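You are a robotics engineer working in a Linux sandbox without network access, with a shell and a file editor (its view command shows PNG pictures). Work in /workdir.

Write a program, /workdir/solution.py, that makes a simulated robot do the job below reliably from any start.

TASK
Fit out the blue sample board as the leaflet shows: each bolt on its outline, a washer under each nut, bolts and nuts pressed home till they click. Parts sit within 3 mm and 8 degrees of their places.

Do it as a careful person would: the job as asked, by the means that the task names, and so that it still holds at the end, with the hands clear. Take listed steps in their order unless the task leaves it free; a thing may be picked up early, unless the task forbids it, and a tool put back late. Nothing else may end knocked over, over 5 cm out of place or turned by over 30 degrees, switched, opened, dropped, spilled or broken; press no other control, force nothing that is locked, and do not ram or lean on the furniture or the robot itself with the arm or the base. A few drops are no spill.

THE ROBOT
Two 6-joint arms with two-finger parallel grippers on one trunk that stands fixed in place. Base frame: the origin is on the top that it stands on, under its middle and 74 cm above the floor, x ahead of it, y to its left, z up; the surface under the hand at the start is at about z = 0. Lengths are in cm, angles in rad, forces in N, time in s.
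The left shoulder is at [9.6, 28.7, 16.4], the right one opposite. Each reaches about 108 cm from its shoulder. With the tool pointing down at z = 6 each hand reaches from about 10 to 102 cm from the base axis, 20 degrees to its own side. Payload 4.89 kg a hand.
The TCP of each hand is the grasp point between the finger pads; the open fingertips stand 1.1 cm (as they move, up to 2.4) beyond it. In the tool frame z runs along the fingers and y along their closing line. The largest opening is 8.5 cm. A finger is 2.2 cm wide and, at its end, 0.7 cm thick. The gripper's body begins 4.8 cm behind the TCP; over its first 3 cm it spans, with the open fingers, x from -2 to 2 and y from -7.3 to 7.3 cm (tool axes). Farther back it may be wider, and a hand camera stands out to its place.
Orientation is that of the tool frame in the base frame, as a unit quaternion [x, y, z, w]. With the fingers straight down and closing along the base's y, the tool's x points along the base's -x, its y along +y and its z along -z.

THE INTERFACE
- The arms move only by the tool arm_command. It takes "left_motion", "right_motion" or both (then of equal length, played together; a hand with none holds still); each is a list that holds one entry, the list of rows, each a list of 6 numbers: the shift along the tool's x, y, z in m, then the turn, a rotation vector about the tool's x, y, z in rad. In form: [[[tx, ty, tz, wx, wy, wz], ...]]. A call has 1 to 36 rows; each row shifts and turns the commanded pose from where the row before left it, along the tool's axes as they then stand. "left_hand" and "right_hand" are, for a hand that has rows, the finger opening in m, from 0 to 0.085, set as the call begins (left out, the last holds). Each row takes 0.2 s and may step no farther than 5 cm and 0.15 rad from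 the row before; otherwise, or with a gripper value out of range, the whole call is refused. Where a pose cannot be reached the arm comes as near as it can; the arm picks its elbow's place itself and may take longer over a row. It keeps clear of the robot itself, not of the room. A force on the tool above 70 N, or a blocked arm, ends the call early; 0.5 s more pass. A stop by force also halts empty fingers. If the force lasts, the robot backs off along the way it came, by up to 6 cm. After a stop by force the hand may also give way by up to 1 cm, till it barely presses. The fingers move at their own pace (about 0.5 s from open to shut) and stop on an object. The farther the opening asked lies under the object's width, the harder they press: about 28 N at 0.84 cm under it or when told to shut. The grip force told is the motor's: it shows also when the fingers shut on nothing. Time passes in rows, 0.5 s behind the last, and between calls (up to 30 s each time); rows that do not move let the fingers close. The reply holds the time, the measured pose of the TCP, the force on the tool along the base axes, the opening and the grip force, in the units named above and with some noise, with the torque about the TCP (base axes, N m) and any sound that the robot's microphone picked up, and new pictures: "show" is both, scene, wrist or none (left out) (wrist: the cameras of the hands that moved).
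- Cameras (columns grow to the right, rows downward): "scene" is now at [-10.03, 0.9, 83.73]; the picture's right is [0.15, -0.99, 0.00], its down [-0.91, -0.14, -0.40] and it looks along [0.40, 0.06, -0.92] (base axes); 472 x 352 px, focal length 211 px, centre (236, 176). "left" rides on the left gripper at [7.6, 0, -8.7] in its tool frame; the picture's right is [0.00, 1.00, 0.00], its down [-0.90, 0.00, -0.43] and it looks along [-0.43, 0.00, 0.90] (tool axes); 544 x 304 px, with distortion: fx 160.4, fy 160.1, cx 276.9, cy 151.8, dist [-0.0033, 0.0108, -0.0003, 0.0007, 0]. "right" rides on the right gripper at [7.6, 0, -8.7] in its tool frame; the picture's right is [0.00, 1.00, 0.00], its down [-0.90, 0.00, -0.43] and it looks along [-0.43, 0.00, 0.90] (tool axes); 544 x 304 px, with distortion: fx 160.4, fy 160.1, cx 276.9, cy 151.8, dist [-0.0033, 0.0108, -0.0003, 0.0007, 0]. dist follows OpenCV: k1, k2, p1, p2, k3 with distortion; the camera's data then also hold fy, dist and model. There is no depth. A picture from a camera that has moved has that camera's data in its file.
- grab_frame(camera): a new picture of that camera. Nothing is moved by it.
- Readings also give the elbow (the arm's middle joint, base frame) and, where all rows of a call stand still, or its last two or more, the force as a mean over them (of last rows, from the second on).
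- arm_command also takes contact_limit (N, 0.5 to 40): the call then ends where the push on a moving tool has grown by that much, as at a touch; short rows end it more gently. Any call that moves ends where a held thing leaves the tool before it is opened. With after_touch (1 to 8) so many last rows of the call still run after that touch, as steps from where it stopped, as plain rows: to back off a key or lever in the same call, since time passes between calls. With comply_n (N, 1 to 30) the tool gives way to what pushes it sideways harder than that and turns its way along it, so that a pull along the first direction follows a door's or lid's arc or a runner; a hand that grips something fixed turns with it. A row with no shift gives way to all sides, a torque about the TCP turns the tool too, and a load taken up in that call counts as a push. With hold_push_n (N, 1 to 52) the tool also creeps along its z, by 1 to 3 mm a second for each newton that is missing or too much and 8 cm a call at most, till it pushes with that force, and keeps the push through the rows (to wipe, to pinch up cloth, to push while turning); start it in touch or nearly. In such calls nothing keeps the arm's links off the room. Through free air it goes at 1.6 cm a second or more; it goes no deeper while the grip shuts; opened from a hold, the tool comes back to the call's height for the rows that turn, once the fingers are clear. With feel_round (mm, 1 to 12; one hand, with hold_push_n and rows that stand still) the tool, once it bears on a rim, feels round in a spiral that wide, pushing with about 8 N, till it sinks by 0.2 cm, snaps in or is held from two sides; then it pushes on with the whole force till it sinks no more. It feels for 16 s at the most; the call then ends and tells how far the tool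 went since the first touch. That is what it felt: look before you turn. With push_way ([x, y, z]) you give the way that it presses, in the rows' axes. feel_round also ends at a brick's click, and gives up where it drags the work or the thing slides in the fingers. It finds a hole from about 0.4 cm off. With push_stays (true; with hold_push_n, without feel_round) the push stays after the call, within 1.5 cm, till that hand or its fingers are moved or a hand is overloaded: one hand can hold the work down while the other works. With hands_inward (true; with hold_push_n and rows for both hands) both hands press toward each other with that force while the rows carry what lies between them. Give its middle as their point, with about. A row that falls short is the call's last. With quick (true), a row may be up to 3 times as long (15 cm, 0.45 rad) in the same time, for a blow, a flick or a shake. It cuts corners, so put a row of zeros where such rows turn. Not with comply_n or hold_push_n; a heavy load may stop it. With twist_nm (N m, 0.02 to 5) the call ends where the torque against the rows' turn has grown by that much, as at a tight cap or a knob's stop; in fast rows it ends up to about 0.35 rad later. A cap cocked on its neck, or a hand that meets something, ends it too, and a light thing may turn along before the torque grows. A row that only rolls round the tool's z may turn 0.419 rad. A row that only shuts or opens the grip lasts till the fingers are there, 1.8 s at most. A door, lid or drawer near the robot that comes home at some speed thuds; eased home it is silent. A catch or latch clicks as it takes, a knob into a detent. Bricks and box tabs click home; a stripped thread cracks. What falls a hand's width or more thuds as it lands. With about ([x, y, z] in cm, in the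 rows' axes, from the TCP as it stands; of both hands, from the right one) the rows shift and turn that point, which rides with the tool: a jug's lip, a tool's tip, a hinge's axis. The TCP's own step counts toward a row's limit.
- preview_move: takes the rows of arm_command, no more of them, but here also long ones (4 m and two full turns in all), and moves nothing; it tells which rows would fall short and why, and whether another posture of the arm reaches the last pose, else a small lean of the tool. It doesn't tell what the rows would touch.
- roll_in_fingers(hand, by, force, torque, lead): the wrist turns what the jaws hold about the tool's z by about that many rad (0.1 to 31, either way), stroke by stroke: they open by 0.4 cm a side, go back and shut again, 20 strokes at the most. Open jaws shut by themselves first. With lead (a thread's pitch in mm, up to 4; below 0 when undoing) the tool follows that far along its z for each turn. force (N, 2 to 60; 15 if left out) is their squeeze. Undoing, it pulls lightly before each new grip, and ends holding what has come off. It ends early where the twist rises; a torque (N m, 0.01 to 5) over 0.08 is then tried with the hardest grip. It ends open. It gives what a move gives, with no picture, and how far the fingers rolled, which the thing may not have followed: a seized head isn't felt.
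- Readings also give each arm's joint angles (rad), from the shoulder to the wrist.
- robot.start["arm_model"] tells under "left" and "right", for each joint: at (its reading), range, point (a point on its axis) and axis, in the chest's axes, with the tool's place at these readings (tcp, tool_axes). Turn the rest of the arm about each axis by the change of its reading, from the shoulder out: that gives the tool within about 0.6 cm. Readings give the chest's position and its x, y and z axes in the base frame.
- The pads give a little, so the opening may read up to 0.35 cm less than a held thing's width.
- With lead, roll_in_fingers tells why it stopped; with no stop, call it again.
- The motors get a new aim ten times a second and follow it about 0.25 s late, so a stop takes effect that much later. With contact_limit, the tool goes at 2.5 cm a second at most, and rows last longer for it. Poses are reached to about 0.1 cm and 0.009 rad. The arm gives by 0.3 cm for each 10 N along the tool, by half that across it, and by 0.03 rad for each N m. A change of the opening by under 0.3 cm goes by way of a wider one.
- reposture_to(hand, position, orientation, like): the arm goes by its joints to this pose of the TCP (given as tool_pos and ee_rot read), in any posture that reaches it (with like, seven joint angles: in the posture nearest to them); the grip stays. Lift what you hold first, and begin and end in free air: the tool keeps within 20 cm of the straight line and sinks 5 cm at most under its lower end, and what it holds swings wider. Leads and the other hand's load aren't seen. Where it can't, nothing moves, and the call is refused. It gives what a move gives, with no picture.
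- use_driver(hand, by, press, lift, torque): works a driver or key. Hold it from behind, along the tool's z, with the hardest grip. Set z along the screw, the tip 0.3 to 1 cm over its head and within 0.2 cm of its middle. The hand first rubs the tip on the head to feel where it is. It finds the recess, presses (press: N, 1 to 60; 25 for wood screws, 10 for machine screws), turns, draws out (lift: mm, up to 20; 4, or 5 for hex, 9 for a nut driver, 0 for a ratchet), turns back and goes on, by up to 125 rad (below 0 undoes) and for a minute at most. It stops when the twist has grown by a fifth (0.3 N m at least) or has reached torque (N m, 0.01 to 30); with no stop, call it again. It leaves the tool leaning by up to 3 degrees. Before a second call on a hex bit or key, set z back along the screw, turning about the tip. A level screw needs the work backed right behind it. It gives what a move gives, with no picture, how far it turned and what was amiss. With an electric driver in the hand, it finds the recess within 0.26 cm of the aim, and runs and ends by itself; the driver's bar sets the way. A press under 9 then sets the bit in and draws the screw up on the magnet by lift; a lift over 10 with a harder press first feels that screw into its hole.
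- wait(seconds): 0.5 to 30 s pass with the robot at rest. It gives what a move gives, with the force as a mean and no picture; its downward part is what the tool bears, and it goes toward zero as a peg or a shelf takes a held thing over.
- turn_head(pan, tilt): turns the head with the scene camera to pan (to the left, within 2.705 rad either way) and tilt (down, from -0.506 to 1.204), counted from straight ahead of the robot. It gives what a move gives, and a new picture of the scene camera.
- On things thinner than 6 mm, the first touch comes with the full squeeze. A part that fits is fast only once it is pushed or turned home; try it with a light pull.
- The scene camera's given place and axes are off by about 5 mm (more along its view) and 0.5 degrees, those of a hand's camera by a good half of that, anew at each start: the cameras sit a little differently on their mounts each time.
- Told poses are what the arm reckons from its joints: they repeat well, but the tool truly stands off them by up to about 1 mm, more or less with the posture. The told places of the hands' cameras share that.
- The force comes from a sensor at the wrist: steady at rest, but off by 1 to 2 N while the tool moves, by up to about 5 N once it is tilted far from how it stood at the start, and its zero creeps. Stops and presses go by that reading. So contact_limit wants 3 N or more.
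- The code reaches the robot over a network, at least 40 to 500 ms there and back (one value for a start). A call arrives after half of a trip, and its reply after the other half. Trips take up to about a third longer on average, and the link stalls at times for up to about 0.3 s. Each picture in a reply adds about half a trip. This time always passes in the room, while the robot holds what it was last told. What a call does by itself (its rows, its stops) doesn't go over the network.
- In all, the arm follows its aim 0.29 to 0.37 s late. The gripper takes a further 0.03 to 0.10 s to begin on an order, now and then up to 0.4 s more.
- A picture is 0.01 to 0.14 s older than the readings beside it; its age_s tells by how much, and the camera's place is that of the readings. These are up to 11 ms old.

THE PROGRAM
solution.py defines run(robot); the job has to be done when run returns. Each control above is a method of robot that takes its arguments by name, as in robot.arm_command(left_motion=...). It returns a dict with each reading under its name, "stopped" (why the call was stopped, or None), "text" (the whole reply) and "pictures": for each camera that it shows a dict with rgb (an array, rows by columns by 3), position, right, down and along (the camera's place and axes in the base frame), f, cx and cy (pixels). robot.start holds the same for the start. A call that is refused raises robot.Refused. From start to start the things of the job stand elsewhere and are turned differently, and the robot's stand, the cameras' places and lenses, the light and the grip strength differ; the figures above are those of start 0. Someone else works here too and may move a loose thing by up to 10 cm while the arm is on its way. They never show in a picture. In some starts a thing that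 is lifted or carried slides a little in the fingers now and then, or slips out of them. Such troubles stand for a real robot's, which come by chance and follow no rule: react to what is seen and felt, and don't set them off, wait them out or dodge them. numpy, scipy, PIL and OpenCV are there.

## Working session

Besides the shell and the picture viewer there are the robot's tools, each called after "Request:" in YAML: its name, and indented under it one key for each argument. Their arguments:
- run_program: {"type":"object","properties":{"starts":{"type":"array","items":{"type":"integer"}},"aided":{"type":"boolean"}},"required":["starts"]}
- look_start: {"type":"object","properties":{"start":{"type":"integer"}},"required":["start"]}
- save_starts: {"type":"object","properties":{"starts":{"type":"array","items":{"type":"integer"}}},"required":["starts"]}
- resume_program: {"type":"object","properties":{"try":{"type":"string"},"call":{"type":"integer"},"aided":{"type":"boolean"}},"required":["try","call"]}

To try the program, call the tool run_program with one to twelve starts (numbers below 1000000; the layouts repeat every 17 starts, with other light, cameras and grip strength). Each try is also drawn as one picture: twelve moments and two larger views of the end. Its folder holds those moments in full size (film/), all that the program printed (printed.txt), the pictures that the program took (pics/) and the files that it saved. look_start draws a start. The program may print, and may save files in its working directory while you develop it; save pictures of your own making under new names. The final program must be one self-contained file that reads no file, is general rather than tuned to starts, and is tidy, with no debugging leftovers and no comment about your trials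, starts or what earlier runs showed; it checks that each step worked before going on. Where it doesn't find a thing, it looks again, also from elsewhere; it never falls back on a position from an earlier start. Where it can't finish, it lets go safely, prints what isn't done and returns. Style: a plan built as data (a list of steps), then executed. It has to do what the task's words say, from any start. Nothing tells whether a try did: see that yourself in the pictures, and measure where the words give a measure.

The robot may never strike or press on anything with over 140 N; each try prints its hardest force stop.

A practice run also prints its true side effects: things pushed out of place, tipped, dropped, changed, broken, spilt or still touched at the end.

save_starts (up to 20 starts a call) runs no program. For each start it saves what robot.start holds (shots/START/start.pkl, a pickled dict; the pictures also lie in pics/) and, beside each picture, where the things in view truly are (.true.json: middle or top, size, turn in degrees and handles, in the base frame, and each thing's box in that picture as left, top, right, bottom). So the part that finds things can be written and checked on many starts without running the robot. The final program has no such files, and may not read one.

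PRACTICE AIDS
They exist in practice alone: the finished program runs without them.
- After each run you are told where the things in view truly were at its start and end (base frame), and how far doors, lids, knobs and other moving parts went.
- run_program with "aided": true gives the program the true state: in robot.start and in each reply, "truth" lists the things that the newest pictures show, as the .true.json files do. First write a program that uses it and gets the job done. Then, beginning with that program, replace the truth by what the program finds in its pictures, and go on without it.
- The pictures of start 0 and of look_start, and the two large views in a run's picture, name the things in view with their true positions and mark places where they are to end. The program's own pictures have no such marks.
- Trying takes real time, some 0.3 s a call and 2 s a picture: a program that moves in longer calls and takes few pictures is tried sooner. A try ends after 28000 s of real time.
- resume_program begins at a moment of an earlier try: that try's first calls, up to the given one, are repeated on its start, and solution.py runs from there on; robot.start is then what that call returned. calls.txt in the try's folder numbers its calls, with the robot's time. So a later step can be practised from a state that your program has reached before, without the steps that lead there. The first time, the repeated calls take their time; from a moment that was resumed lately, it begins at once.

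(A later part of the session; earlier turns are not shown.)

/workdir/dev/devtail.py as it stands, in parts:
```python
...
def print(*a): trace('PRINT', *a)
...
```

```bash
cd /workdir && sed -n 520,622p src/g_job.py; cat src/e_arm.py src/f_grasp.py
```

```text
    def fit(self, part):
        if part.kind == "nut" and Part("washer", part.column) not in self.fitted:
            raise Setback("its washer is missing")
        if self.fell_in_place(part):
            self.note_fitted(part)
        if part not in self.fitted:
            self.place(part, self.pick(part))

    def unclicked(self):
        return sum(part.kind != "washer" for part in self.fitted) - self.link.clicks

    def count_clicks(self):
        """Press the bolts and nuts once more for as long as one of them is loose; fit again any that has strayed."""
        for part in list(self.fitted):
            if part.kind != "washer" and self.unclicked() > 0:
                self.press_home(part)
        for part in list(self.strays):
            self.fit(part)
        trace('      clicks', self.link.clicks, 'short', self.unclicked())  #dev
        if self.unclicked() > 0:
            raise Setback(f"{self.unclicked()} of them didn't")

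    def stand_clear(self):
        arm = self.arm
        arm.travel(arm.freed(arm.over(self.board, 25)))
        arm.grip(WIDE_OPEN)
        arm.look()  #dev
        trace('      END', *(f'\n           END {part} {truth_seat(part)}' for part in self.fitted))  #dev

    def recover(self):
        """After a setback: put down what the hand holds, where it came from if that can be done, and back off."""
        arm = self.arm
        if arm is None:
            return
        if self.carried:
            part, origin = self.carried
            arm.move(rest=3)
            with suppress(Setback):
                if self.holds(part):
                    arm.back_off()
                    arm.travel(raised(origin, 1.5))
            if self.holds(part):
                arm.lower((at_height(arm.position, 2), arm.axes), 5)
            self.carried, self.strays[part] = None, arm.position
            trace('      LOST', part, arm.position, arm.opening)  #dev
        arm.grip(arm.opening + 0.6)
        arm.back_off()


# ---------------------------------------------------------------- the plan

Step = namedtuple("Step", "stage title action arguments", defaults=[()])


def fitting(kind):
    parts = [Part(kind, column) for column in reversed(range(len(SIZES)))]
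    return [Step(kind, f"fit the {part}", Job.fit, (part,)) for part in parts]


PLAN = [
    Step("overview", "look over the table", Job.look_over_table),
    Step("survey", "calibrate the right camera", Job.calibrate_camera, ("right",)),
    Step("survey", "survey the right side", Job.survey, ("right",)),
    Step("survey", "calibrate the left camera", Job.calibrate_camera, ("left",)),
    Step("survey", "survey the left side", Job.survey, ("left",)),
    *fitting("bolt"),
    Step("bolt", "see that all bolts have clicked", Job.count_clicks),
    *fitting("washer"),
    *fitting("nut"),
    Step("check", "see that all bolts and nuts have clicked", Job.count_clicks),
    Step("end", "move the hands clear", Job.stand_clear),
]
VITAL_STAGES = ("overview", "survey")
ATTEMPTS, PASSES = 5, 2


def attempt(job, step):
    """Try a step a few times; tells whether it worked."""
    trace(step.title)  #dev
    for _ in range(ATTEMPTS):
        try:
            step.action(job, *step.arguments)
            return True
        except Setback as setback:
            print(f"{step.title}: {setback}")
            with suppress(Setback):
                job.recover()
    return False


def run(robot):
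    """Work through the plan stage by stage; a step that fails gets another turn at the end of its stage."""
    job, undone = Job(robot), []
    for _, steps in groupby(PLAN, key=lambda step: step.stage):
        pending = list(steps)
        if not any(step.stage in VITAL_STAGES for step in undone):
            for _ in range(PASSES):
                pending = [step for step in pending if not attempt(job, step)]
        undone += pending
    for step in undone:
        print(f"Not done: {step.title}")
    if not undone:
        print("The board is fitted out.")
# ---------------------------------------------------------------- moving an arm

WIDE_OPEN = 8.5
LIFT_Z, TRAVEL_Z, SURVEY_Z, PARK_Z = 8.0, 11.5, 16.0, 42.0
ARM_OFFSET = 13.33
EASY_REACH = (23.0, 84.0)
STIFFNESS = np.array([67.0, 67.0, 33.0])


class Setback(Exception):
    """A step did not work, and is to be begun again."""


class Link:
    """The robot, with an ear on every reply: it counts the parts that click home, less those that pop out again."""

    def __init__(self, robot):
        self.robot = robot
        self.clicks = 0

    def call(self, control, **arguments):
        try:
            reply = getattr(self.robot, control)(**arguments)
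        except self.robot.Refused as refusal:
            raise Setback(f"the robot refused: {refusal}") from refusal
        heard = str(reply.get("heard", ""))
        self.clicks += heard.count("snap") + heard.count("click") - heard.count("pop")
        return reply


def lifted(frame):
    return raised(frame, max(LIFT_Z - frame[0][2], 0))


def hover(frame):
    """The frame lifted off the table, then drawn back along the fingers to the height of travel."""
    position, axes = lifted(frame)
    return position + axes[:, 2] / axes[2, 2] * max(TRAVEL_Z - position[2], 0), axes


class Arm:
    def __init__(self, link, side):
        self.link, self.side = link, side
        self.sign = 1 if side == "left" else -1
        self.base = np.array([6.0, 42.0 * self.sign])
        self.mount = np.zeros(6)
        self.fence = np.inf
        self._note(link.robot.start)

    def _note(self, reply):
        self.position = np.array(reply[f"{self.side}_tool_pos"], float)
        self.axes = Rotation.from_quat(reply[f"{self.side}_ee_rot"]).as_matrix()
        self.force = np.array(reply[f"{self.side}_force"], float)
        self.opening = reply[f"{self.side}_opening"]

    @property
    def frame(self):
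        return self.position, self.axes

    def polar(self, frame):
        """A frame as the arm's azimuth, reach and height, and the hand's spin, lean and roll."""
        offset = frame[0][:2] - self.base
        reach = np.sqrt(max(offset @ offset - ARM_OFFSET ** 2, 1.0))
        azimuth = wrap(np.arctan2(offset[1], offset[0]) + self.sign * np.arctan2(ARM_OFFSET, reach))
        yaw = 2 * np.arctan2(*Rotation.from_matrix(frame[1] @ FINGERS_DOWN).as_quat()[2:])
        roll, lean, _ = turn_between(pointing_down(yaw), frame[1])
        return np.array([azimuth, reach, frame[0][2], wrap(yaw - azimuth), lean, roll])

    def from_polar(self, azimuth, reach, z, spin=0.0, lean=0.0, roll=0.0):
        position = at_height(self.base, z) + turned(azimuth) @ (reach, -self.sign * ARM_OFFSET, 0)
        return position, pointing_down(azimuth + spin, lean, roll)

    def over(self, point, z, spin=0.0):
        """An upright frame over this point, spun from the way that the arm reaches out."""
        position = at_height(point, z)
        return position, pointing_down(self.polar((position, FINGERS_DOWN))[0] + spin)

    def strain(self, point):
        """How awkward it is for this arm to work at this point of the table."""
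        reach = self.polar(self.over(point, 0))[1]
        return abs(reach - np.clip(reach, *EASY_REACH)) + 0.02 * reach

    def freed(self, frame):
        """The nearest frame where the hand can turn freely: off the arm's base, the camera post and the fence."""
        azimuth, reach, *rest = self.polar(frame)
        position, axes = self.from_polar(azimuth, max(reach, 28), *rest)
        position[0] = np.clip(position[0], 20 if abs(position[1]) < 28 else -np.inf, self.fence)
        return position, axes

    def swing(self, start, goal):
        """Frames on a way round the arm's own base, on which the wrist doesn't wind up."""
        first = self.polar(start)
        change = self.polar(goal) - first
        count = int(max(abs(change[0]) / 0.25, abs(change[3]) / 0.8)) + 1
        return [self.freed(self.from_polar(*(first + change * k / count))) for k in range(1, count)] + [goal]

    def route(self, goal):
        """Frames on a way up, across and down."""
        start, end = hover(self.frame), hover(goal)
        near = norm(start[0] - end[0]) < 14 and norm(turn_between(start[1], end[1])) < 0.5
        near &= abs(self.polar(start)[3] - self.polar(end)[3]) < np.pi
        across = [] if near else [self.freed(start), *self.swing(self.freed(start), self.freed(end))]
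        return [lifted(self.frame), start, *across, end, lifted(goal), goal]

    def _rows(self, frames, step, turn):
        rows, (position, axes) = [], self.frame
        for target, target_axes in frames:
            shift, spin = target - position, turn_between(axes, target_axes)
            count = int(np.ceil(max(norm(shift) / step, norm(spin) / turn) - 1e-6))
            for _ in range(count):
                rows.append(np.append(shift @ axes / count / 100, spin / count).tolist())
                axes = axes @ rotation(spin / count)
            position = target
        return rows

    def reaches(self, goal):
        """Whether the arm can take the route to this frame, with a little room to spare on the way down."""
        way = self.route(goal)
        way[-3:] = [(position + side, axes) for position, axes in way[-3:] for side in circle(4)]
        reply = self.link.call("preview_move", **{f"{self.side}_motion": [self._rows(way, 100, 2.0)[:36]]})
        return "would fall short" not in reply["text"]

    def move(self, *frames, opening=None, step=4.5, rest=0, **options):
        """Go through these frames, then rest for so many rows; gives the last reply."""
        rows = self._rows(frames, step, 0.145) + [[0.0] * 6] * rest or [[0.0] * 6]
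        if opening is not None:
            options[f"{self.side}_hand"] = float(min(opening, WIDE_OPEN)) / 100
        while True:
            options[f"{self.side}_motion"], rows = [rows[:36]], rows[36:]
            reply = self.link.call("arm_command", **options)
            self._note(reply)
            if reply["stopped"] or not rows:
                return reply

    def go(self, *frames, **options):
        """A move that has to arrive."""
        for way in (frames, frames[-1:]):
            if self.move(*way, **options)["stopped"]:
                raise Setback(f"the {self.side} arm was stopped")
            miss = norm(self.position - way[-1][0]) + 8 * norm(turn_between(self.axes, way[-1][1]))
            if not 1 < miss < 3:
                break
        if miss > 1:
            raise Setback(f"the {self.side} arm fell short")

    def travel(self, goal):
        """Take the route to this frame, feeling the way wherever the hand is low enough to meet things."""
        way = self.route(goal)
        first = 2 if self.position[2] < TRAVEL_Z - 0.5 else 0
        if first:
            self.go(*way[:first], contact_limit=12)
        if goal[0][2] < TRAVEL_Z - 0.5:
            self.go(*way[first:-2])
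            self.go(*way[-2:], contact_limit=8)
        else:
            self.go(*way[first:])

    def shift(self, by, **options):
        return self.move((self.position + by, self.axes), **options)

    def lower(self, frame, limit=4):
        """Go gently toward this frame; tells whether something stopped the hand."""
        return bool(self.move(frame, step=0.2, contact_limit=limit)["stopped"])

    def home_in(self, frame, **options):
        for _ in range(3):
            self.go(frame, step=1.0, rest=1, **options)
            if norm((self.position - frame[0])[:2]) < 0.04:
                break

    def grip(self, opening):
        self.move(opening=opening, rest=3)

    def look(self, board=None):
        picture = self.move(rest=1, show="wrist")["pictures"][self.side]
        return View(picture, self.frame, self.opening, self.mount, board)

    def back_off(self):
        """Get up and into the open as far as possible, whatever went wrong."""
        for onward in (lifted, hover, self.freed, hover):
            self.move(onward(self.frame), contact_limit=15)

    def unpark(self):
        self.go(*self.swing(self.frame, self._ready()))

    def park(self):
        """Swing round to the back, where the shoulder and the elbow leave the table to the other arm."""
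        parked = self.from_polar(2.85 * self.sign, 44, PARK_Z)
        if self.position[2] < PARK_Z - 1:
            self.travel(self._ready())
        if norm(self.position - parked[0]) > 1:
            self.go(*self.swing(self.frame, parked))

    def _ready(self):
        return self.from_polar(0.0, 32, PARK_Z)
# ---------------------------------------------------------------- choosing a grasp

# hold is the part's frame in the tool's axes; slack is how far short of its frame the grasp still holds.
Grasp = namedtuple("Grasp", "frame opening hold slack cost")
CAMERA_BODY = grid([5, 10], [-2.5, 2.5], [-12, -7])
LEANS = (0, 0.2, -0.2, 0.4, -0.4, 0.6, -0.6)
WASHER_FALL = 0.5


def clear_of_leaflet(frame, opening, leaflet):
    """Whether the hand keeps off the leaflet and whatever stands behind it."""
    points = placed(frame, np.vstack(hand_pieces(opening) + [CAMERA_BODY]))
    depth, across, z = ((points - at_height(leaflet, 0)) @ turned(leaflet[2])).T
    over_face = (z * LEAFLET_LEAN - depth * LEAFLET_HEIGHT) / np.hypot(LEAFLET_LEAN, LEAFLET_HEIGHT)
    gaps = np.minimum(np.maximum(over_face, np.abs(across) - LEAFLET_HALF_WIDTH), LEAFLET_DEPTH - depth)
    return bool(np.all(gaps > np.minimum(0.4 * z - 0.8, 1.2)))


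def fixtures(fitted):
    """The board and what stands on it, as upright blocks in its axes: x, y, half length along each, and top."""
    blocks = [(0, 0, *BOARD_HALF, 0)]
    for column, (size, x) in enumerate(zip(SIZES, COLUMN_X)):
        bolt, shank = Part("bolt", column), size.thread / 2
        peg = 0.55 * size.flats if Part("nut", column) in fitted else shank
        blocks.append((x, PEG_Y, peg, peg, size.washer_high + size.nut_high + 0.3))
        for clip in (size.head + 0.5, size.length - 1.2):
            blocks.append((x, HEAD_Y + clip, shank + 0.45, 0.45, bolt.seat[2] + shank))
        if bolt in fitted:
            blocks.append((x, bolt.seat[1], shank, size.length / 2, bolt.seat[2] + shank))
            blocks.append((x, HEAD_Y + size.head / 2, 0.55 * size.flats, size.head / 2, 2 * bolt.seat[2]))
    return np.array(blocks)


def intrusion(frame, opening, board, blocks):
    """How deep the fingers would stand in these blocks; below zero, how far they keep off."""
    x, side, up = grid(np.linspace(-1.1, 1.1, 5), [-1, 1], np.arange(0, 4.9, 0.3)).T
    back = np.interp(up, (0, 1.9, 3.6, 4.8), (0.7, 1.4, 1.5, 3.2))
    points = np.vstack([np.stack([x, side * (opening / 2 + out), fingertip(opening) - up], -1) for out in (0, back)])
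    points = to_board(board, placed(frame, points))[:, None]
    inside = (blocks[:, 2:4] - np.abs(points[..., :2] - blocks[:, :2])).min(-1)
    return np.minimum(inside, blocks[:, 4] - points[..., 2]).max()


def crowding(frame, opening, views, on_board):
    """The share of the room that the fingers need through which no view shows bare ground."""
    y, z = opening / 2, fingertip(opening)
    points = placed(frame, np.array([(x, side * (y + out), z - up) for x in (-1.2, 0, 1.2) for side in (-1, 1)
                                     for out, up in ((0.2, 0.2), (0.9, 0.2), (1.5, 1.8), (3.0, 4.5))]))
    return 1 - np.any([view.shows_ground(points, on_board) for view in views], 0).mean()


def likeness(grasp, other):
    """From 0 to 1, how surely this grasp meets whatever stopped the other."""
    apart = np.arccos(np.minimum(np.abs((grasp.frame[1] * other.frame[1]).sum(0)), 1))
    moved = norm((grasp.frame[0] - other.frame[0])[:2])
    return np.exp(-2 * apart[1] - apart[2] - 0.4 * moved - max(other.opening - grasp.opening, 0))


def backed(frame, by):
    """The frame raised by so much, on a way square to the line that the fingers close along."""
    way = UP - frame[1][2, 1] * frame[1][:, 1]
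    return frame[0] + by * way / way[2], frame[1]


def hold_at(along, beyond, turn, lean):
    """The frame, in the tool's axes, of a part whose point along its x lies so far beyond the TCP."""
    axes = pointing_down(turn, lean).T
    return beyond * UP - along * axes[:, 0], axes


def grasps(part, pose, floor):
    """Ways to take the part: as deep in the fingers as the floor under it, and later the board, allow."""
    size, (centre, axes) = part.size, frame_of(pose)
    rolls, shifts, clearance = (0,), (0,), 0.1
    if part.kind == "bolt":
        turns, deepest, least = (0, np.pi), min(part.seat[2] - 0.3, 1.1), 0.25
        # The shank's middle is free in the rest, and somewhat more of it between the board's clips.
        rolls, shifts = LEANS[:5], (0, size.head + 2.5 - size.length / 2, 0.3 * size.length - 1.55)
    elif part.kind == "washer":
        # Beside a washer that lies flat, the fingertips have to feel for the floor.
        turns, deepest, least, clearance = np.arange(12) * np.pi / 6, part.height / 2 + WASHER_FALL, -0.15, -0.3
    else:
        turns, deepest, least = np.arange(6) * np.pi / 3, 0.4 * part.height - 0.1, -0.05
    for turn, lean, roll, along, margin in product(turns, LEANS, rolls, shifts, (1.1, 0.5)):
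        opening = part.width + margin
        tool = axes @ rotation([roll, 0, 0]) @ pointing_down(turn, lean)
        corner = 1.1 * abs(tool[2, 0]) + (opening / 2 + 0.7) * abs(tool[2, 1])
        depth = min((centre[2] - floor - clearance - corner) / -tool[2, 2], (deepest - 1.1 * abs(np.sin(lean))) / np.cos(lean))
        slack = depth + 0.5 * abs(lean) - least
        if slack >= 0 and tool[2, 2] < -0.7:
            beyond = fingertip(part.width) - depth
            position = centre + along * axes[:, 0] - beyond * tool[:, 2]
            hold = hold_at(along, beyond, turn if part.kind == "bolt" else 0, lean)
            cost = 5 * abs(lean) + 5 * abs(tool[2, 1]) + (2 if centre[2] > part.lying_z + 1 else 0.3) * (along != 0) - 0.6 * margin
            yield Grasp((position, tool), opening, hold, slack, cost)


def drags(tops, views, on_board):
    """Frames with the shut fingertips on one of these points, each with a way to draw it and a cost: the more bare
    ground that way, the less."""
    middle = tops.mean(0)
    for yaw in np.arange(12) * np.pi / 6:
        ground = placed((at_height(middle, BOARD_TOP * on_board), turned(yaw)), grid(range(2, 9), range(-4, 5), [0]))
        bare = np.any([view.shows_ground(ground, on_board) for view in views], 0).mean()
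        for top, turn, lean in product(tops, np.arange(4) * np.pi / 2, LEANS):
            axes = pointing_down(yaw + turn, lean)
            frame = top - axes @ (-1.1 * np.sign(lean), 0, fingertip(0)), axes
            cost = 2 * abs(lean) + 0.5 * abs(np.sin(turn)) + 0.2 * norm(top - middle) - 10 * bare
            yield frame, turned(yaw)[:, 0], cost


def touches(part):
    """Holds in which the fingertips rest on top of the part."""
    return [hold_at(0, fingertip(0) + part.height / 2 / np.cos(lean) + 1.1 * abs(np.tan(lean)), turn, lean)
            for lean in LEANS[:5] for turn in (0, np.pi)]


def seat_turns(part):
    """The turns about the upright in which the part may be set; at 0 and pi the fingers keep farthest off the bolts."""
    return (0,) if part.kind == "bolt" else np.arange(6) * np.pi / 3


def seat_frame(part, board, hold, turn):
    """Where the tool is when the part that it holds sits in its place."""
    axes = turned(board[3] + np.pi / 2 + turn) @ hold[1].T
    return from_board(board, part.seat) - axes @ hold[0], axes
```

```bash
cd /workdir && cat src/c_board.py src/d_parts.py; cat dev/devtail.py dev/sum.py dev/show.sh; ls; ls runs | tail -15
```

```text
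# ---------------------------------------------------------------- finding the board

def printed_white(points):
    """Whether the board's face is white at these places: the discs and the outlines of the bolts."""
    white = np.zeros(points.shape[:-1], bool)
    for size, column in zip(SIZES, COLUMN_X):
        x, y = np.abs(points[..., 0] - column), points[..., 1] - HEAD_Y
        white |= np.hypot(x, points[..., 1] - PEG_Y) < size.washer / 2 + 0.23
        white |= (y > 0) & (y < size.length) & (x < np.where(y < size.head, size.flats / 2 + 0.13, size.thread / 2))
    return white


@lru_cache(None)
def printed_edges():
    """Points on the edges of the print, their normals toward the blue, and which lie on the border line."""
    points, normals = [], []

    def add(a, b, normal, step):
        for point in np.linspace(a, b, max(2, int(norm(np.subtract(b, a)) / step))):
            points.append([*point, 0.0])
            normals.append([*normal, 0.0])

    for size, x in zip(SIZES, COLUMN_X):
        rim = circle(int(size.washer * 12))
        points.extend((x, PEG_Y, 0) + rim * (size.washer / 2 + 0.227))
        normals.extend(rim)
        head, shank = size.flats / 2 + 0.13, size.thread / 2 + 0.028
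        add((x - head + 0.3, HEAD_Y - 0.04), (x + head - 0.3, HEAD_Y - 0.04), (0, -1), 0.35)
        for side in (-1, 1):
            add((x + side * head, HEAD_Y + 0.2), (x + side * head, HEAD_Y + size.head - 0.2), (side, 0), 0.25)
            add((x + side * shank, size.head), (x + side * shank, size.length - 3), (side, 0), 0.4)
    first_of_line, (x, y) = len(points), BORDER_LINE
    for side in (-1, 1):
        add((0.5 - x, side * y), (x - 0.5, side * y), (0, -side), 0.5)
        add((side * x, 0.5 - y), (side * x, y - 0.5), (-side, 0), 0.5)
    return np.array(points), np.array(normals), np.arange(len(points)) >= first_of_line


def match_print(view, board, reach):
    """Find the print's edges within reach pixels of where they are expected."""
    points, normals, on_line = printed_edges()
    pixels = view.project(from_board(board, points))
    along = view.project(from_board(board, points + 0.05 * np.cross(UP, normals))) - pixels
    outward = view.project(from_board(board, points + 0.05 * normals)) - pixels
    across = along[:, ::-1] * (1, -1) / (norm(along)[:, None] + 1e-9)
    scale = (across * outward).sum(1) / 0.05
    across *= np.sign(scale)[:, None]
    offsets = np.arange(-reach - 2.5, reach + 2.51, 0.25)
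    line = pixels[:, None] + across[:, None] * offsets[:, None]
    red, layers = sample(view.rgb, line)[..., 0], sample(view.layers, line)
    k = np.arange(10, len(offsets) - 10)
    response = np.where(on_line[:, None], red[:, k] - (red[:, k - 5] + red[:, k + 5]) / 2,
                        red[:, k - 3] - red[:, k + 3])
    plausible = (layers[:, k + 10, 0] > 0.7) & (response > 0.15 * red[:, k + 10])
    plausible &= on_line[:, None] | (red[:, k - 6] > 1.8 * red[:, k + 10])
    rows = np.arange(len(points))
    best = np.clip((response * plausible).argmax(1), 2, len(k) - 3)
    before, peak, after = (response[rows, best + step] for step in (-2, 0, 2))
    found = plausible[rows, best] & (peak >= np.maximum(before, after)) & (layers[..., 3].min(1) > 0.99)
    found &= np.abs(scale) > np.where(on_line, 5.5, 3.5)
    shift = offsets[k[best]] + 0.25 * (before - after) / np.minimum(before - 2 * peak + after, -1e-3)
    return points[found], (pixels + across * shift[:, None])[found], across[found]


def print_errors(view, board, match):
    points, pixels, across = match
    return ((view.project(from_board(board, points)) - pixels) * across).sum(1)


def softened(errors, scale):
    """Errors bent so that, squared, outliers weigh little."""
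    return scale * np.sign(errors) * np.sqrt(np.log1p((errors / scale) ** 2))


def track_board(view, board):
    """The board's exact pose from a hand camera, starting at a near guess; None if it isn't there."""
    for reach in (7, 4, 2, 2):
        match = match_print(view, board, reach)
        if len(match[0]) < 50:
            return None
        board = least_squares(lambda pose: np.append(softened(print_errors(view, pose, match), reach / 5),
                                                     15 * (pose[2] - BOARD_TOP)), board).x
    agreeing = np.abs(print_errors(view, board, match)) < 0.8
    face = grid(np.arange(-15.5, 16), np.arange(-7.5, 8), [0])
    tint, _, _, seen = view.read(from_board(board, face[~printed_white(face)]))
    trace('      board', np.round(board, 3), agreeing.sum(), round(agreeing.mean(), 2), round((tint[seen] > 0.7).mean(), 2))  #dev
    return board if agreeing.sum() > 60 and agreeing.mean() > 0.6 and (tint[seen] > 0.7).mean() > 0.55 else None


def spot_board(view):
    """The board's rough pose, from the pattern of blue and white in any picture; None if it shows none."""
    step = 0.5
    xs, ys, span = np.arange(-12, 78, step), np.arange(-62, 62, step), np.arange(-21, 21.1, step)
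    tint, _, _, seen = view.read(grid(xs, ys, [BOARD_TOP]))
    blue = ((2 * ramp(tint, 0.55, 0.95) - 1) * seen).reshape(len(xs), len(ys)).astype(np.float32)
    best, pose = 0.2, None
    for yaw in np.radians(np.arange(0, 360, 2.5)):
        local = grid(span, span, [0]) @ turned(yaw)
        outside = (np.abs(local[:, :2]) - BOARD_HALF).max(1)
        pattern = np.where(outside < 0, np.where(printed_white(local), -2.0, 1.0), -1.0 * (outside < 1.5))
        pattern = (pattern / np.abs(pattern).sum()).reshape(len(span), -1).astype(np.float32)
        _, score, _, (j, i) = cv2.minMaxLoc(cv2.matchTemplate(blue, pattern, cv2.TM_CCORR))
        if score > best:
            best, pose = score, np.array([xs[i] - span[0], ys[j] - span[0], BOARD_TOP, yaw])
    trace('      spot', round(best, 2), pose)  #dev
    return pose


def calibrate(views):
    """The camera's error on its mount and the board's pose, from views of the board with the hand turned
    different ways; None if they don't agree on one board."""
    guess = spot_board(views[-1])
    if guess is None:
        return None

    def board_of(state):
        for view in views:
            view.set_mount(state[:6])
        return np.insert(state[6:], 2, BOARD_TOP)

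    def errors(state):
        board = board_of(state)
        return [print_errors(view, board, match) for view, match in zip(views, matches)]

    state, stiffness = np.concatenate([np.zeros(6), guess[[0, 1, 3]]]), np.repeat([1.0, 50.0], 3)
    for reach in (10, 7, 4, 2, 2):
        matches = [match_print(view, board_of(state), reach) for view in views]
        if min(len(match[0]) for match in matches) < 60:
            return None
        state = least_squares(lambda s: np.append(softened(np.concatenate(errors(s)), reach / 5), s[:6] * stiffness),
                              state, x_scale="jac").x
    trace('      calib', np.round(state, 4), [(len(e), round(np.median(np.abs(e)), 2)) for e in errors(state)])  #dev
    if max(np.median(np.abs(error)) for error in errors(state)) > 0.5:
        return None
    return state[:6], board_of(state)


# ---------------------------------------------------------------- finding the parts

EDGE_PIXELS = {"bolt": 1.7, "washer": 1.0, "nut": 1.4}
SPREADS = {"bolt": (0.3, 0.3, 0.35, 0.06, 0.1), "washer": (0.25, 0.25, 0.15, 0, 0), "nut": (0.2, 0.2, 0, 0.3, 0)}
GOOD_FIT = {"bolt": 0.6, "washer": 0.68, "nut": 0.55}


@lru_cache(None)
def outline(part):
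    """Points on the rim of the part's upper side, their outward normals, and their weights in each stretch of
    the rim. The lower side and upright faces are left out: they mirror whatever the part lies on."""
    size = part.size
    if part.kind == "bolt":
        shank, head, end = size.thread / 2, 0.53 * size.flats, size.length / 2
        rows = []
        for side in (-1, 1):
            rims = [(x, 0.9 * shank, 0.3, 0, side > 0) for x in np.linspace(size.head + 0.6 - end, end - 0.4, 7)]
            rims += [(0.03 - end, 0.9 * head, angle, -1, 2) for angle in (1.05, 1.25, 1.45)]
            rims += [(end - 0.08, 0.75 * shank, angle, 1, 3) for angle in (1.0, 1.4)]
            rims += [(size.head * k - end, head, 0.2, 0, 4) for k in (0.3, 0.7)]
            rims += [(size.head * k - end, head, angle, 2 * k - 1, 4) for k in (0, 1) for angle in (0.5, 0.7)]
            rows += [(x, side * radius * np.cos(angle), radius * np.sin(angle), axial, side * (axial == 0), 0, stretch)
                     for x, radius, angle, axial, stretch in rims]
        points, normals, stretch = np.split(np.array(rows), [3, 6], 1)
    else:
        rim, hole = circle(30), circle(12)
        radius = np.full((len(rim), 1), part.width / 2)
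        if part.kind == "nut":
            radius[:, 0] /= np.cos(np.arange(len(rim)) % 5 * np.pi / 15 - np.pi / 6)
        chamfered = rim * radius - 0.58 * (radius - part.width / 2) * UP
        points = np.vstack([chamfered, hole * 0.5 * size.thread]) + part.height / 2 * UP
        normals, stretch = np.vstack([rim, -hole]), np.minimum(np.arange(42) // 10, 3)[:, None]
    member = stretch == np.unique(stretch)
    return points, normals, member / member.sum(0)


def footprint(part, points):
    """How far these places, in the part's axes, lie outside its shadow."""
    size, x, y = part.size, points[..., 0], np.abs(points[..., 1])
    if part.kind != "bolt":
        return np.hypot(x, y) - part.width * (0.53 if part.kind == "nut" else 0.5)
    head = np.maximum(np.abs(x + (size.length - size.head) / 2) - size.head / 2, y - 0.53 * size.flats)
    return np.minimum(head, np.maximum(np.abs(x) - size.length / 2, y - size.thread / 2))


def steel(tint, shade, paint):
    return ramp(tint, 0.04, 0.32) * ramp(tint, 0.9, 0.65) * ramp(shade, -1.2, -0.55) * (1 - paint)


def outline_score(part, frames, view):
    """From 0 to 1 for each stretch of the outline, how well the view shows steel inside it and none outside."""
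    points, normals, stretches = outline(part)
    pixels = view.project(placed(frames, points))
    outward = view.project(placed(frames, points + 0.05 * normals)) - pixels
    outward *= EDGE_PIXELS[part.kind] / (norm(outward)[..., None] + 1e-9)
    inner, outer = (np.moveaxis(sample(view.layers, pixels + side * outward), -1, 0) for side in (-1, 1))
    seen = inner[3] + outer[3] > 1.98
    if part.kind != "bolt":
        alike = steel(*outer[:3]) * np.exp(np.minimum(outer[1] - inner[1], 0) / 0.5)
        return np.where(seen, steel(*inner[:3]) * (1 - alike), 0.3) @ stretches
    # The flanks of a bolt's head mirror the ground, so any edge counts there; its back has to be steel all along.
    edge = np.tanh(np.hypot(4 * (inner[0] - outer[0]), 1.5 * (inner[1] - outer[1])))
    score = np.where(stretches[:, 4] > 0, edge, steel(*inner[:3]) * (1 - steel(outer[0], 0, outer[2])))
    *colour, back_seen = view.read(placed(frames, spine(part)))
    back = np.where(back_seen, ramp(steel(*colour), 0.1, 0.6), 0.85).mean(-1, keepdims=True)
    return np.concatenate([np.where(seen, score, 0.3) @ stretches, back ** 4], -1)


def spine(part):
    """Points along the middle of the part's upper side."""
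    size = part.size
    if part.kind != "bolt":
        return circle(12) * (part.width + size.thread) / 4 + part.height / 2 * UP
    return grid(np.linspace(size.head + 0.3, size.length - 0.4, 12) - size.length / 2,
                [-0.15 * size.thread, 0.15 * size.thread], [0.4 * size.thread])


def sunk(part, poses):
    """How far these poses would put the part into the table."""
    if part.kind != "bolt":
        return np.maximum(part.height / 2 - poses[..., 2], 0)
    rise = (part.size.length / 2 - 0.3) * np.sin(poses[..., 4])
    return np.maximum(np.maximum(part.size.flats / 2 - 0.8 * rise, part.width / 2 + rise) - poses[..., 2], 0)


def fit_part(part, pose, views, spread):
    """Settle a rough pose in the views that show it best; gives the score and the pose."""
    points = placed(frame_of(pose), outline(part)[0])
    weights = np.array([np.sqrt(view.detail(pose[:3])) * ramp(view.read(points)[3].mean(), 0.6, 1) for view in views])
    chosen = [k for k in np.argsort(-weights)[:3] if weights[k] > 0.1 * weights.max()]
    if not chosen:
        return 0.0, pose

    def score(poses):
        stretches = sum(weights[k] * outline_score(part, frame_of(poses), views[k]) for k in chosen)
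        return np.exp(np.log(stretches / weights[chosen].sum() + 0.05).mean(-1)) - 0.4 * sunk(part, poses)

    pose = climb(score, pose, spread)
    return float(score(pose)), pose


def steel_at(views, points):
    """From 0 to 1, how far the views agree on steel at these places."""
    total, weights = np.zeros(len(points)), 1e-5
    for view in views:
        *colour, seen = view.read(points)
        weight = seen * view.detail(points)
        total, weights = total + weight * steel(*colour), weights + weight
    return (total / weights).astype(np.float32)


def likely_poses(part, views, area, supports, allowed, count):
    """Rough poses where the plan of steel looks most like the part, lying at one of these support heights."""
    step = 0.25
    reach = np.ceil((part.size.length if part.kind == "bolt" else part.width) / 2 + 1.2)
    xs, ys = (np.arange(low - reach, high + reach, step) for low, high in area)
    span = np.arange(-reach, reach + 0.01, step)
    found = []
    for support in supports:
        z = support + part.lying_z
        plan = steel_at(views, grid(xs, ys, [z + 0.35 * part.height])).reshape(len(xs), -1)
        yaws = np.radians(np.arange(0, 360, 7.5)) if part.kind == "bolt" else [0.0]
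        scores = []
        for yaw in yaws:
            local = grid(span, span, [0]) @ turned(yaw)
            outside = footprint(part, local)
            hole = (part.kind != "bolt") & (norm(local) < 0.45 * part.size.thread)
            body, border = (outside < -0.05) & ~hole, ((outside > 0.15) & (outside < 0.8)) + 2 * hole
            pattern = (body / body.sum() - border / border.sum()).reshape(len(span), -1)
            scores.append(cv2.matchTemplate(plan, pattern.astype(np.float32), cv2.TM_CCORR))
        best = np.max(scores, 0)
        for i, j in np.argwhere((best > 0.15) & (best == cv2.dilate(best, np.ones((7, 7))))):
            pose = np.array([xs[i] + reach, ys[j] + reach, z, yaws[np.argmax([s[i, j] for s in scores])], 0.0])
            found.append((best[i, j], pose))
    poses = []
    for _, pose in sorted(found, key=lambda entry: -entry[0]):
        if len(poses) < count and allowed(pose) and sum(norm(pose[:2] - other[:2]) < 2 for other in poses) < 2:
            poses.append(pose)
    return poses


def thread_at_tip(part, pose, views):
    """From -1 to 1, whether the tip of a bolt in this pose looks darker and bluer than its neck, as a thread does."""
    contrasts = []
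    for view in views:
        tint, shade, _, seen = view.read(placed(frame_of(pose), spine(part)))
        threaded = 6 * tint - shade
        contrasts.append((threaded[-8:].mean() - threaded[:8].mean(), seen.all() * view.detail(pose[:3])))
    contrast, weight = np.transpose(contrasts)
    return np.tanh(4 * contrast @ weight / (weight.sum() + 1e-6))


def slid(part, pose, views, other, z):
    """The pose, at this height, in which another part would show where this one does in the view that shows it best."""
    top = pose[:3] + 0.4 * part.height * UP
    ray = max(views, key=lambda view: view.read(top)[3] * view.detail(top)).origin - top
    return np.append(at_height(top + ray / ray[2] * (z + 0.4 * other.height - top[2]), z), pose[3:])


def settle(part, pose, views, askew=False):
    """The best fit near a rough pose, trying a bolt both ways round, and with askew also propped on other things;
    gives the score and the pose."""
    def refine(start, spread):
        score, found = fit_part(part, start, views, spread)
        if score > 0.35:
            score, found = fit_part(part, found, views, 0.4 * np.array(spread))
        return score, found, 0.04 * thread_at_tip(part, found, views) if part.kind == "bolt" else 0

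    ways = (0, np.pi) if part.kind == "bolt" else (0,)
    fits = [refine(np.append(pose[:3], (pose[3] + way, pose[4] * np.cos(way))), SPREADS[part.kind]) for way in ways]
    if askew and max(score for score, _, _ in fits) < GOOD_FIT[part.kind] + 0.15:
        tilts, spread = {"bolt": (product(ways, (-0.3, 0, 0.3)), (0.1, 0.15)),
                         "washer": (product(np.arange(6) * np.pi / 3, [0.5]), (0.5, 0.25)),
                         "nut": ([(0, 0)], (0.3, 0))}[part.kind]
        propped = slid(part, pose, views, part, pose[2] + 0.5)
        for turn, pitch in tilts:
            score, found, bonus = refine(np.append(propped[:3], (pose[3] + turn, pitch)), (0.3, 0.3, 0.5, *spread))
            fits.append((score - 0.05, found, bonus))
    return max(fits, key=lambda fit: fit[0] + fit[2])[:2]


def find_leaflet(view):
    """The pose (x, y, yaw) of the front edge of the leaflet, a bright sheet that leans back."""
    slope = np.array([LEAFLET_LEAN, 0, LEAFLET_HEIGHT])
    across, up = np.array([0, LEAFLET_HALF_WIDTH, 0]), slope / norm(slope)
    edges = [(k * across + end * slope, (2 * end - 1) * up) for end in (0, 1) for k in np.linspace(-0.9, 0.9, 9)]
    edges += [(k * slope + side * across, (0, side, 0)) for side in (-1, 1) for k in np.linspace(0.05, 0.95, 8)]
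    points, normals = np.moveaxis(np.array(edges, float), 1, 0)

    def score(poses):
        frames = poses * (1, 1, 0), turned(poses[:, 2])
        inner, outer = (view.read(placed(frames, points + side * 0.8 * normals))[1] for side in (-1, 1))
        return (np.tanh((inner - outer) / 0.2) * ramp(inner, -0.3, 0.05)).mean(1)

    poses = grid(np.arange(30, 66), np.arange(-30, 35), np.arange(-0.28, 0.29, 0.07))
    return climb(score, poses[score(poses).argmax()], (0.5, 0.5, 0.03))




# ---- dev logging
import pickle as _pk, builtins as _b, traceback as _tb
np.set_printoptions(suppress=True, linewidth=200, precision=2, legacy='1.25')
_out = None; _log = None; _TRUTH = {}; _N = [0, 0.0]
_NAMES = ['ten', 'twelve', 'sixteen', 'twenty', 'twenty-four']
def trace(*a): _b.print(f'{_N[0]:4d}', *a, file=_out, flush=True)
def print(*a): trace('PRINT', *a)
def keep(tag, *a): _pk.dump((tag, [tuple(x) if isinstance(x, Part) else x for x in a]), _log); _log.flush()
def _true(part): return _TRUTH.get(f'size {_NAMES[part.column]} {part.kind}')
def truth_error(part, pose):
    t = _true(part)
    if not t: return ''
    per = {'bolt': 2 * np.pi, 'nut': np.pi / 3, 'washer': 1e-9}[part.kind]
    return f"TRUE err {(pose[:3] - t['centre']) @ turned(pose[3])} yaw {np.degrees(wrap(pose[3] - np.radians(t['yaw'] + 90), per)):.0f} tilt {t['tilt']}"
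def truth_seat(part):
    t, b = _true(part), _TRUTH.get('blue sample board')
    if not t or not b: return ''
    return f"TRUE seat {to_board(np.array([*b['centre'][:2], BOARD_TOP, np.radians(b['yaw'])]), t['centre']) - part.seat} yaw {t['yaw'] - b['yaw']} tilt {t['tilt']}"
class _Enough(Exception): pass
_CAP = globals().get('_CAP', [1300])
class _Proxy:
    def __init__(s, robot): s._r = robot; s.start = robot.start; s.Refused = robot.Refused
    def __getattr__(s, name):
        def call(**kw):
            d = getattr(s._r, name)(**kw); _N[0] += 1
            if _N[0] > _CAP[0]: raise _Enough
            for t in d.get('truth') or []: _TRUTH[t['name']] = t
            extra = [l[:150] for l in d['text'].split('\n') if not l.startswith(('left_', 'right_', 'chest', 'head ', 'time', 'left joints', 'right joints', 'stops so far')) and 'changed by as much' not in l]
            if extra and (name != 'preview_move' or 'would fall' in d['text']): trace('         >', name[:7], extra)
            _pk.dump(('call', (_N[0], name, kw, dict(d))), _log); _log.flush()
            return d
        return call
_run = run
def run(robot):
    global _out, _log
    _out = open('out.txt', 'w'); _log = open('log.pkl', 'wb')
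    try: _run(_Proxy(robot))
    except _Enough: trace('PRINT CAPPED')
    except Exception: trace(_tb.format_exc()); raise
import sys,glob,re,collections
import numpy as np
for run in sorted(glob.glob(f'/workdir/runs/{sys.argv[1]}'),key=lambda r:(r[14:17],int(r.split('start')[1]))):
    t=open(run+'/out.txt').read(); n=int(run.split('start')[1])
    P=collections.OrderedDict()
    for c,m in re.findall(r'(\d+) PRINT (.*)',t): P.setdefault(m.replace('fit the ',''),[]).append(c)
    E=[(p,np.array(v.split(),float),float(y),int(tl)) for p,v,y,tl in re.findall(r'END (M\d+ \w+) TRUE seat \[(.*?)\] yaw (\S+) tilt (\d+)',t)]
    worst=max(E,key=lambda e:np.linalg.norm(e[1])) if E else None
    print(run[14:],f'(L{n%17})',len(E),'parts; worst',worst and (worst[0],worst[1].tolist()),re.findall(r'clicks (.*)',t)[-1:], 'lost',re.findall(r'(\d+) +LOST (M\d+ \w)',t),'repress',t.count('repressed'), 'TRACEBACK' if 'Traceback' in t else '')
    for k,v in P.items():
        if 'fitted out' not in k: print('     ',k,','.join(v[:8]))
#!/bin/bash
# run from to
awk -v a=$2 -v b=$3 '$1+0>=a && $1+0<=b' /workdir/runs/$1/out.txt | grep -v "stops so far\|> preview\|board \[" | sed 's/  */ /g; s/\[ /[/g; s/TRUE //' | cut -c1-${4:-150}
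dev
pics
runs
shots
solution.py
src
start0
v
018_start30
019_start0
019_start12
020_start69
020_start70
020_start71
020_start72
020_start73
020_start74
020_start75
020_start76
020_start77
020_start79
020_start81
020_start83
```

```bash
cd /workdir && grep -n "PRINT" runs/020_start76/out.txt | head; python3 dev/where.py 020_start76 'twenty nut' | tail -8; ls runs/020_start76; cat dev/where.py dev/pic.py
```

```text
228: 560 PRINT fit the M20 nut: it isn't under the hand
229: 594 PRINT fit the M20 nut: it is not in sight
230: 628 PRINT fit the M20 nut: it is not in sight
231: 662 PRINT fit the M20 nut: it is not in sight
232: 696 PRINT fit the M20 nut: it is not in sight
299: 859 PRINT fit the M20 nut: it is not in sight
300: 893 PRINT fit the M20 nut: it is not in sight
301: 927 PRINT fit the M20 nut: it is not in sight
302: 961 PRINT fit the M20 nut: it is not in sight
303: 995 PRINT fit the M20 nut: it is not in sight
1 [57.6, -29.6, 0.8] -134.0 0  | 559 [64.8, -25.8, 0.8] -131.0 0  | 
calls.txt
film
film.png
log.pkl
out.txt
pics
printed.txt
solution.py
# RUN name-part: the true places of a thing through a run
exec(open('/workdir/dev/load.py').read())
last=None
for tag,x in readlog('/workdir/runs/'+sys.argv[1]):
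    if tag=='call':
        for t in x[3].get('truth') or []:
            if t['name'].endswith(sys.argv[2]) and (last is None or norm(np.subtract(t['centre'],last))>.3 or '-a' in sys.argv): print(x[0],t['centre'],t['yaw'],t['tilt'],t.get('box',''),end=' | '); last=t['centre']
print()
exec(open('/workdir/dev/load.py').read())
ims=[]
for a in sys.argv[1:]:
    r,ns=a.split(':'); L=readlog(glob.glob('/workdir/runs/'+r)[0])
    C=[(x[0],x[3]) for t,x in L if t=='call' and x[3].get('pictures')]
    for n in map(int,ns.split(',')):
        k,d=[c for c in C if c[0]<=n][-1]; im=np.zeros((304,544,3),np.uint8); p=list(d['pictures'].values())[0]['rgb'][:304,:,::-1]; im[:,:p.shape[1]]=p
        cv2.putText(im,f'{r} {k}',(3,12),0,.45,(0,255,255),1); ims.append(im)
sheet(ims,2)
```

```bash
cd /workdir && cat dev/load.py && bash dev/show.sh 020_start76 545 600 170; python3 dev/pic.py 020_start76:556,559,570,580
```

```text
import glob,pickle,sys,time,re
def trace(*a):
    if VERBOSE: print(*a)
VERBOSE=True
for f in sorted(glob.glob('/workdir/src/[a-y]_*.py')): exec(compile(open(f).read(),f,'exec'))
np.set_printoptions(suppress=True,linewidth=200,precision=3,legacy='1.25')
NAMES=['ten','twelve','sixteen','twenty','twenty-four']
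def mkview(d,h=None,mount=np.zeros(6),board=None):
    if h is None: h=[k for k in d['pictures'] if k!='scene'][0]
    if h=='scene': return View(d['pictures'][h])
    return View(d['pictures'][h],(np.array(d[h+'_tool_pos']),Rotation.from_quat(d[h+'_ee_rot']).as_matrix()),d[h+'_opening'],mount,board)
def tname(p): return f'size {NAMES[p.column]} {p.kind}'
def keep(*a): pass
def readlog(run):
    f=open(run+'/log.pkl','rb'); out=[]
    while True:
        try: out.append(pickle.load(f))
        except Exception: return out
def events(run):
    """yield (tag,args,pics,truth,mounts,n): pics = list of (reply, side) so far"""
    pics=[]; T={}; M={'left':np.zeros(6),'right':np.zeros(6)}; n=0
    for tag,x in readlog(run):
        if tag=='call':
            n,d=x[0],x[3]
            for t in d.get('truth') or []: T[t['name']]=t
            for h in d.get('pictures',{}):
                if h!='scene': d['n']=n; pics.append((d,h))
        elif tag=='mount': M[x[0]]=x[1]
        else: yield tag,x,[(d,h,M[h]) for d,h in pics],dict(T),n
def tile(v,pts,size=200,pad=8,tint=False,text=''):
    px=v.project(pts); c=(px.max(0)+px.min(0))/2; r=np.ptp(px,axis=0).max()*.5+pad; k=size/2/r
    A=np.array([[-k,0,size/2+k*c[0]],[0,-k,size/2+k*c[1]]])
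    im=cv2.warpAffine(v.rgb,A,(size,size),flags=cv2.INTER_CUBIC).clip(0,255).astype(np.uint8)[...,::-1].copy()
    if tint: im=cv2.applyColorMap(np.clip((cv2.warpAffine(v.layers,A,(size,size))[...,0]+.1)/.7*255,0,255).astype(np.uint8),cv2.COLORMAP_JET)
    for q in -(px-c)*k+size/2: cv2.circle(im,tuple(q.round().astype(int)),1,(0,0,0) if tint else (0,0,255),-1)
    cv2.putText(im,text,(3,12),0,.45,(0,255,255),1)
    return im
def sheet(ims,cols):
    while len(ims)%cols: ims.append(ims[0]*0)
    cv2.imwrite('/workdir/v/a.png',np.vstack([np.hstack(ims[i:i+cols]) for i in range(0,len(ims),cols)]))
def truth_error(*a): return ''
 548 grasp right -0.04 [-0.01 51.08 2.58 1.42 0. 0. ] 4.1 [0. 0. 1.78] 0 -13.23
 554 candidate 0.70 0.70 rival 0.52 [57.47 -29.6 0.8 0.32 0. ] err [-0.13 0.04 0. ] yaw 2 tilt 0
 557 grasp right -0.65 [-0.02 51.23 2.58 1.38 0. 0. ] 4.1 [0. 0. 1.78] 0 -13.18
 560 exact 0.05 [57.47 -29.6 0.8 0.32 0. ] err [-8.16 -1.31 0. ] yaw -1 tilt 0
 560 PRINT fit the M20 nut: it isn't under the hand
 594 PRINT fit the M20 nut: it is not in sight
```

View /workdir/v/a.png

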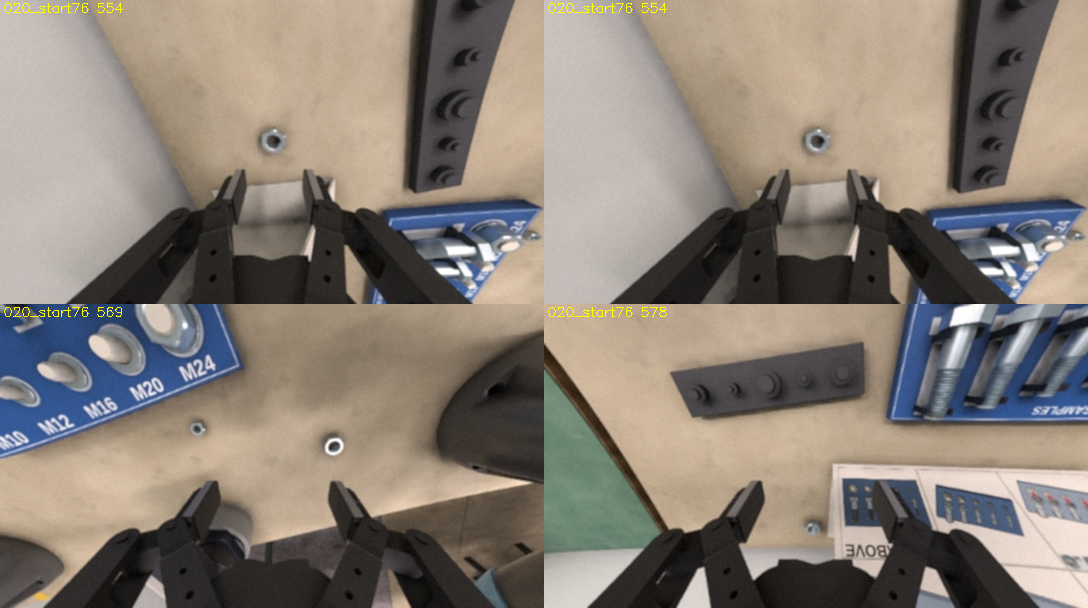

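View /workdir/runs/020_start76/film.png

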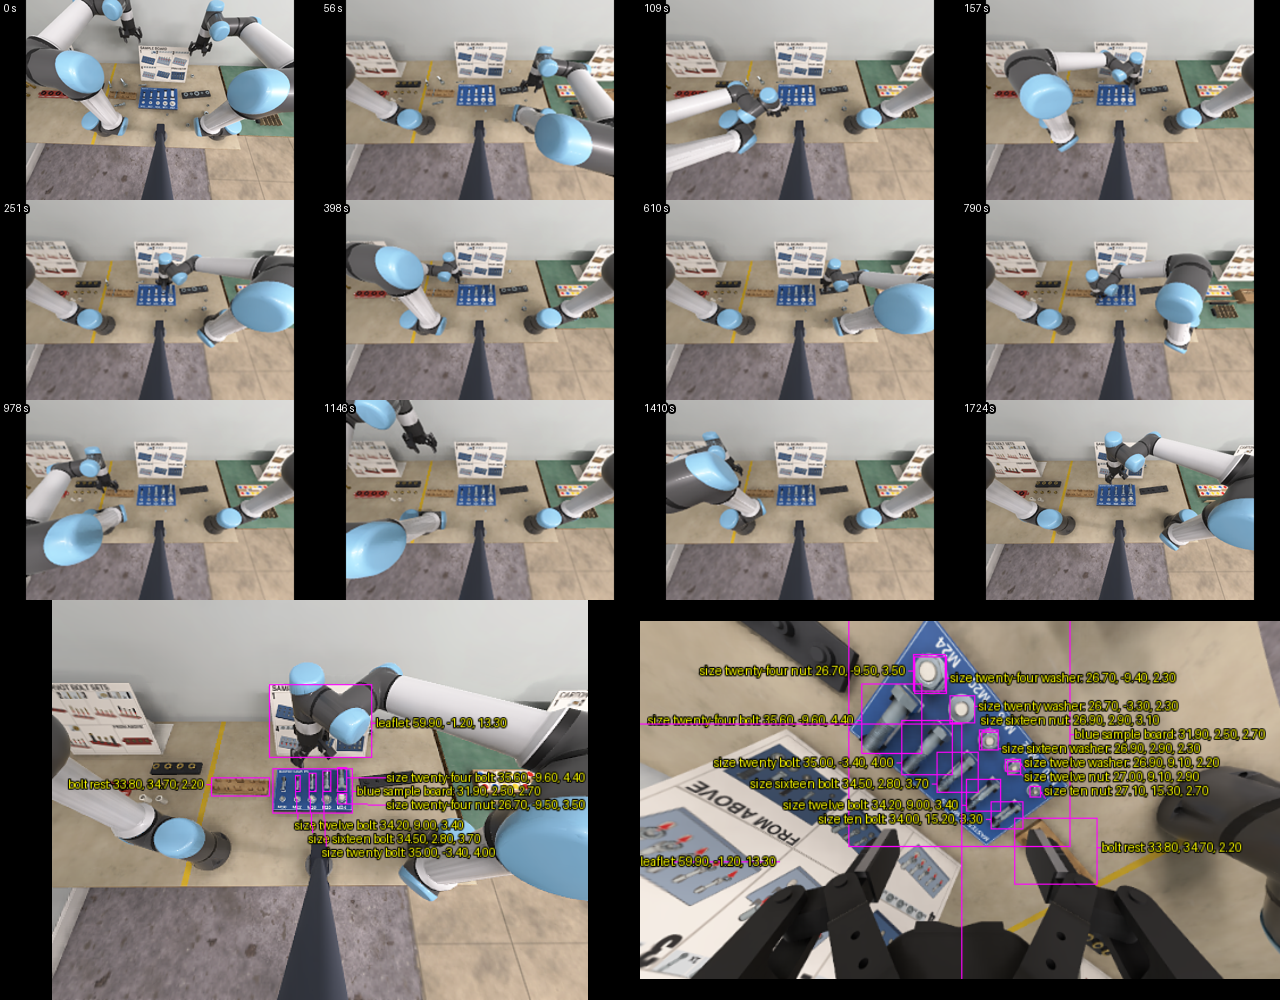

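```bash
cd /workdir && cp -r src dev/src_old3 && cat dev/t25.py && python3 - <<'E'
import json,glob,numpy as np
for d in sorted(glob.glob('/workdir/shots/*'),key=lambda s:int(s.split('/')[-1]))[:17]:
    T={}
    for f in glob.glob(d+'/pics/*.true.json'):
        j=json.load(open(f)); j=j if isinstance(j,list) else j.get('things',j)
        for t in j: T[t['name']]=t
    L=T.get('leaflet'); far=max((t['centre'][0],n) for n,t in T.items() if 'size' in n)
    print(d.split('/')[-1],L and (L['centre'],L['yaw']),far)
E
```

```text
# first-survey search on all saved surveys: best true and best false score
__name__='x'; exec(open('/workdir/dev/t22.py').read())
for f in sorted(glob.glob('/workdir/dev/sv/'+(sys.argv[3] if len(sys.argv)>3 else '*')))[int(sys.argv[1])::2]:
    s=pickle.load(open(f,'rb')); b=s['T']['blue sample board']; board=np.array([*b['centre'][:2],BOARD_TOP,np.radians(b['yaw'])])
    j=fake(board,s['leaflet']); V=[mkview(*a,board) for a in s['pics']]; j.surveys=[V]; line=f[16:-4]
    for kind in('bolt','washer','nut'):
        for c in range(5)[::-1]:
            p=Part(kind,c); t=s['T'].get(tname(p))
            if t:
                true=np.array([*t['centre'],np.radians(t['yaw']+90),0])
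                if kind[0] in sys.argv[2]:
                    a=j.search(p,V,TABLE); j.forget(p,true); o=j.search(p,V,TABLE)
                    ok=a.pose is not None and norm(a.pose[:2]-true[:2])<1.5
                    what=lambda q:min(s['T'].values(),key=lambda o:norm(q[:2]-o['centre'][:2]))['name'][5:]+str(np.round(q[:3]))
                    if not ok or a.score-o.score<.08: line+=f' | {p} {a.score:.2f}{"" if ok else " WRONG"} next {o.score:.2f} {what(o.pose) if o.pose is not None else ""}'
                else: j.forget(p,true)
            j.fitted.append(p)
    print(line)
0 ([56.7, 8.7, 13.3], -90.0) (46.9, 'size twenty-four nut')
1 ([61.4, 13.0, 13.3], -90.0) (53.0, 'size ten nut')
2 ([56.4, 3.0, 13.3], -90.0) (42.9, 'size ten nut')
3 ([61.4, 3.0, 13.3], -90.0) (56.4, 'size sixteen nut')
4 None (48.5, 'size ten nut')
5 ([60.1, 0.4, 13.3], -94.0) (48.5, 'size twenty nut')
6 ([61.4, 13.0, 13.3], -90.0) (46.8, 'size twelve bolt')
7 ([60.5, 7.9, 13.3], -90.0) (47.0, 'size sixteen nut')
8 ([59.9, -1.2, 13.3], -92.0) (57.6, 'size twenty nut')
9 ([61.4, 3.0, 13.3], -90.0) (48.3, 'size twelve nut')
10 ([58.4, -8.1, 13.3], -92.0) (45.9, 'size twenty-four nut')
11 ([61.4, 3.0, 13.3], -90.0) (49.2, 'size twenty nut')
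12 ([54.7, -1.4, 13.3], -94.0) (55.1, 'size sixteen nut')
13 ([61.4, 3.0, 13.3], -90.0) (49.5, 'size ten nut')
14 ([56.4, -2.0, 13.3], -90.0) (42.3, 'size twelve nut')
15 ([57.2, 17.5, 13.3], -89.0) (47.6, 'size twenty-four bolt')
16 ([53.6, -0.5, 13.3], -86.0) (47.9, 'size twenty nut')
```

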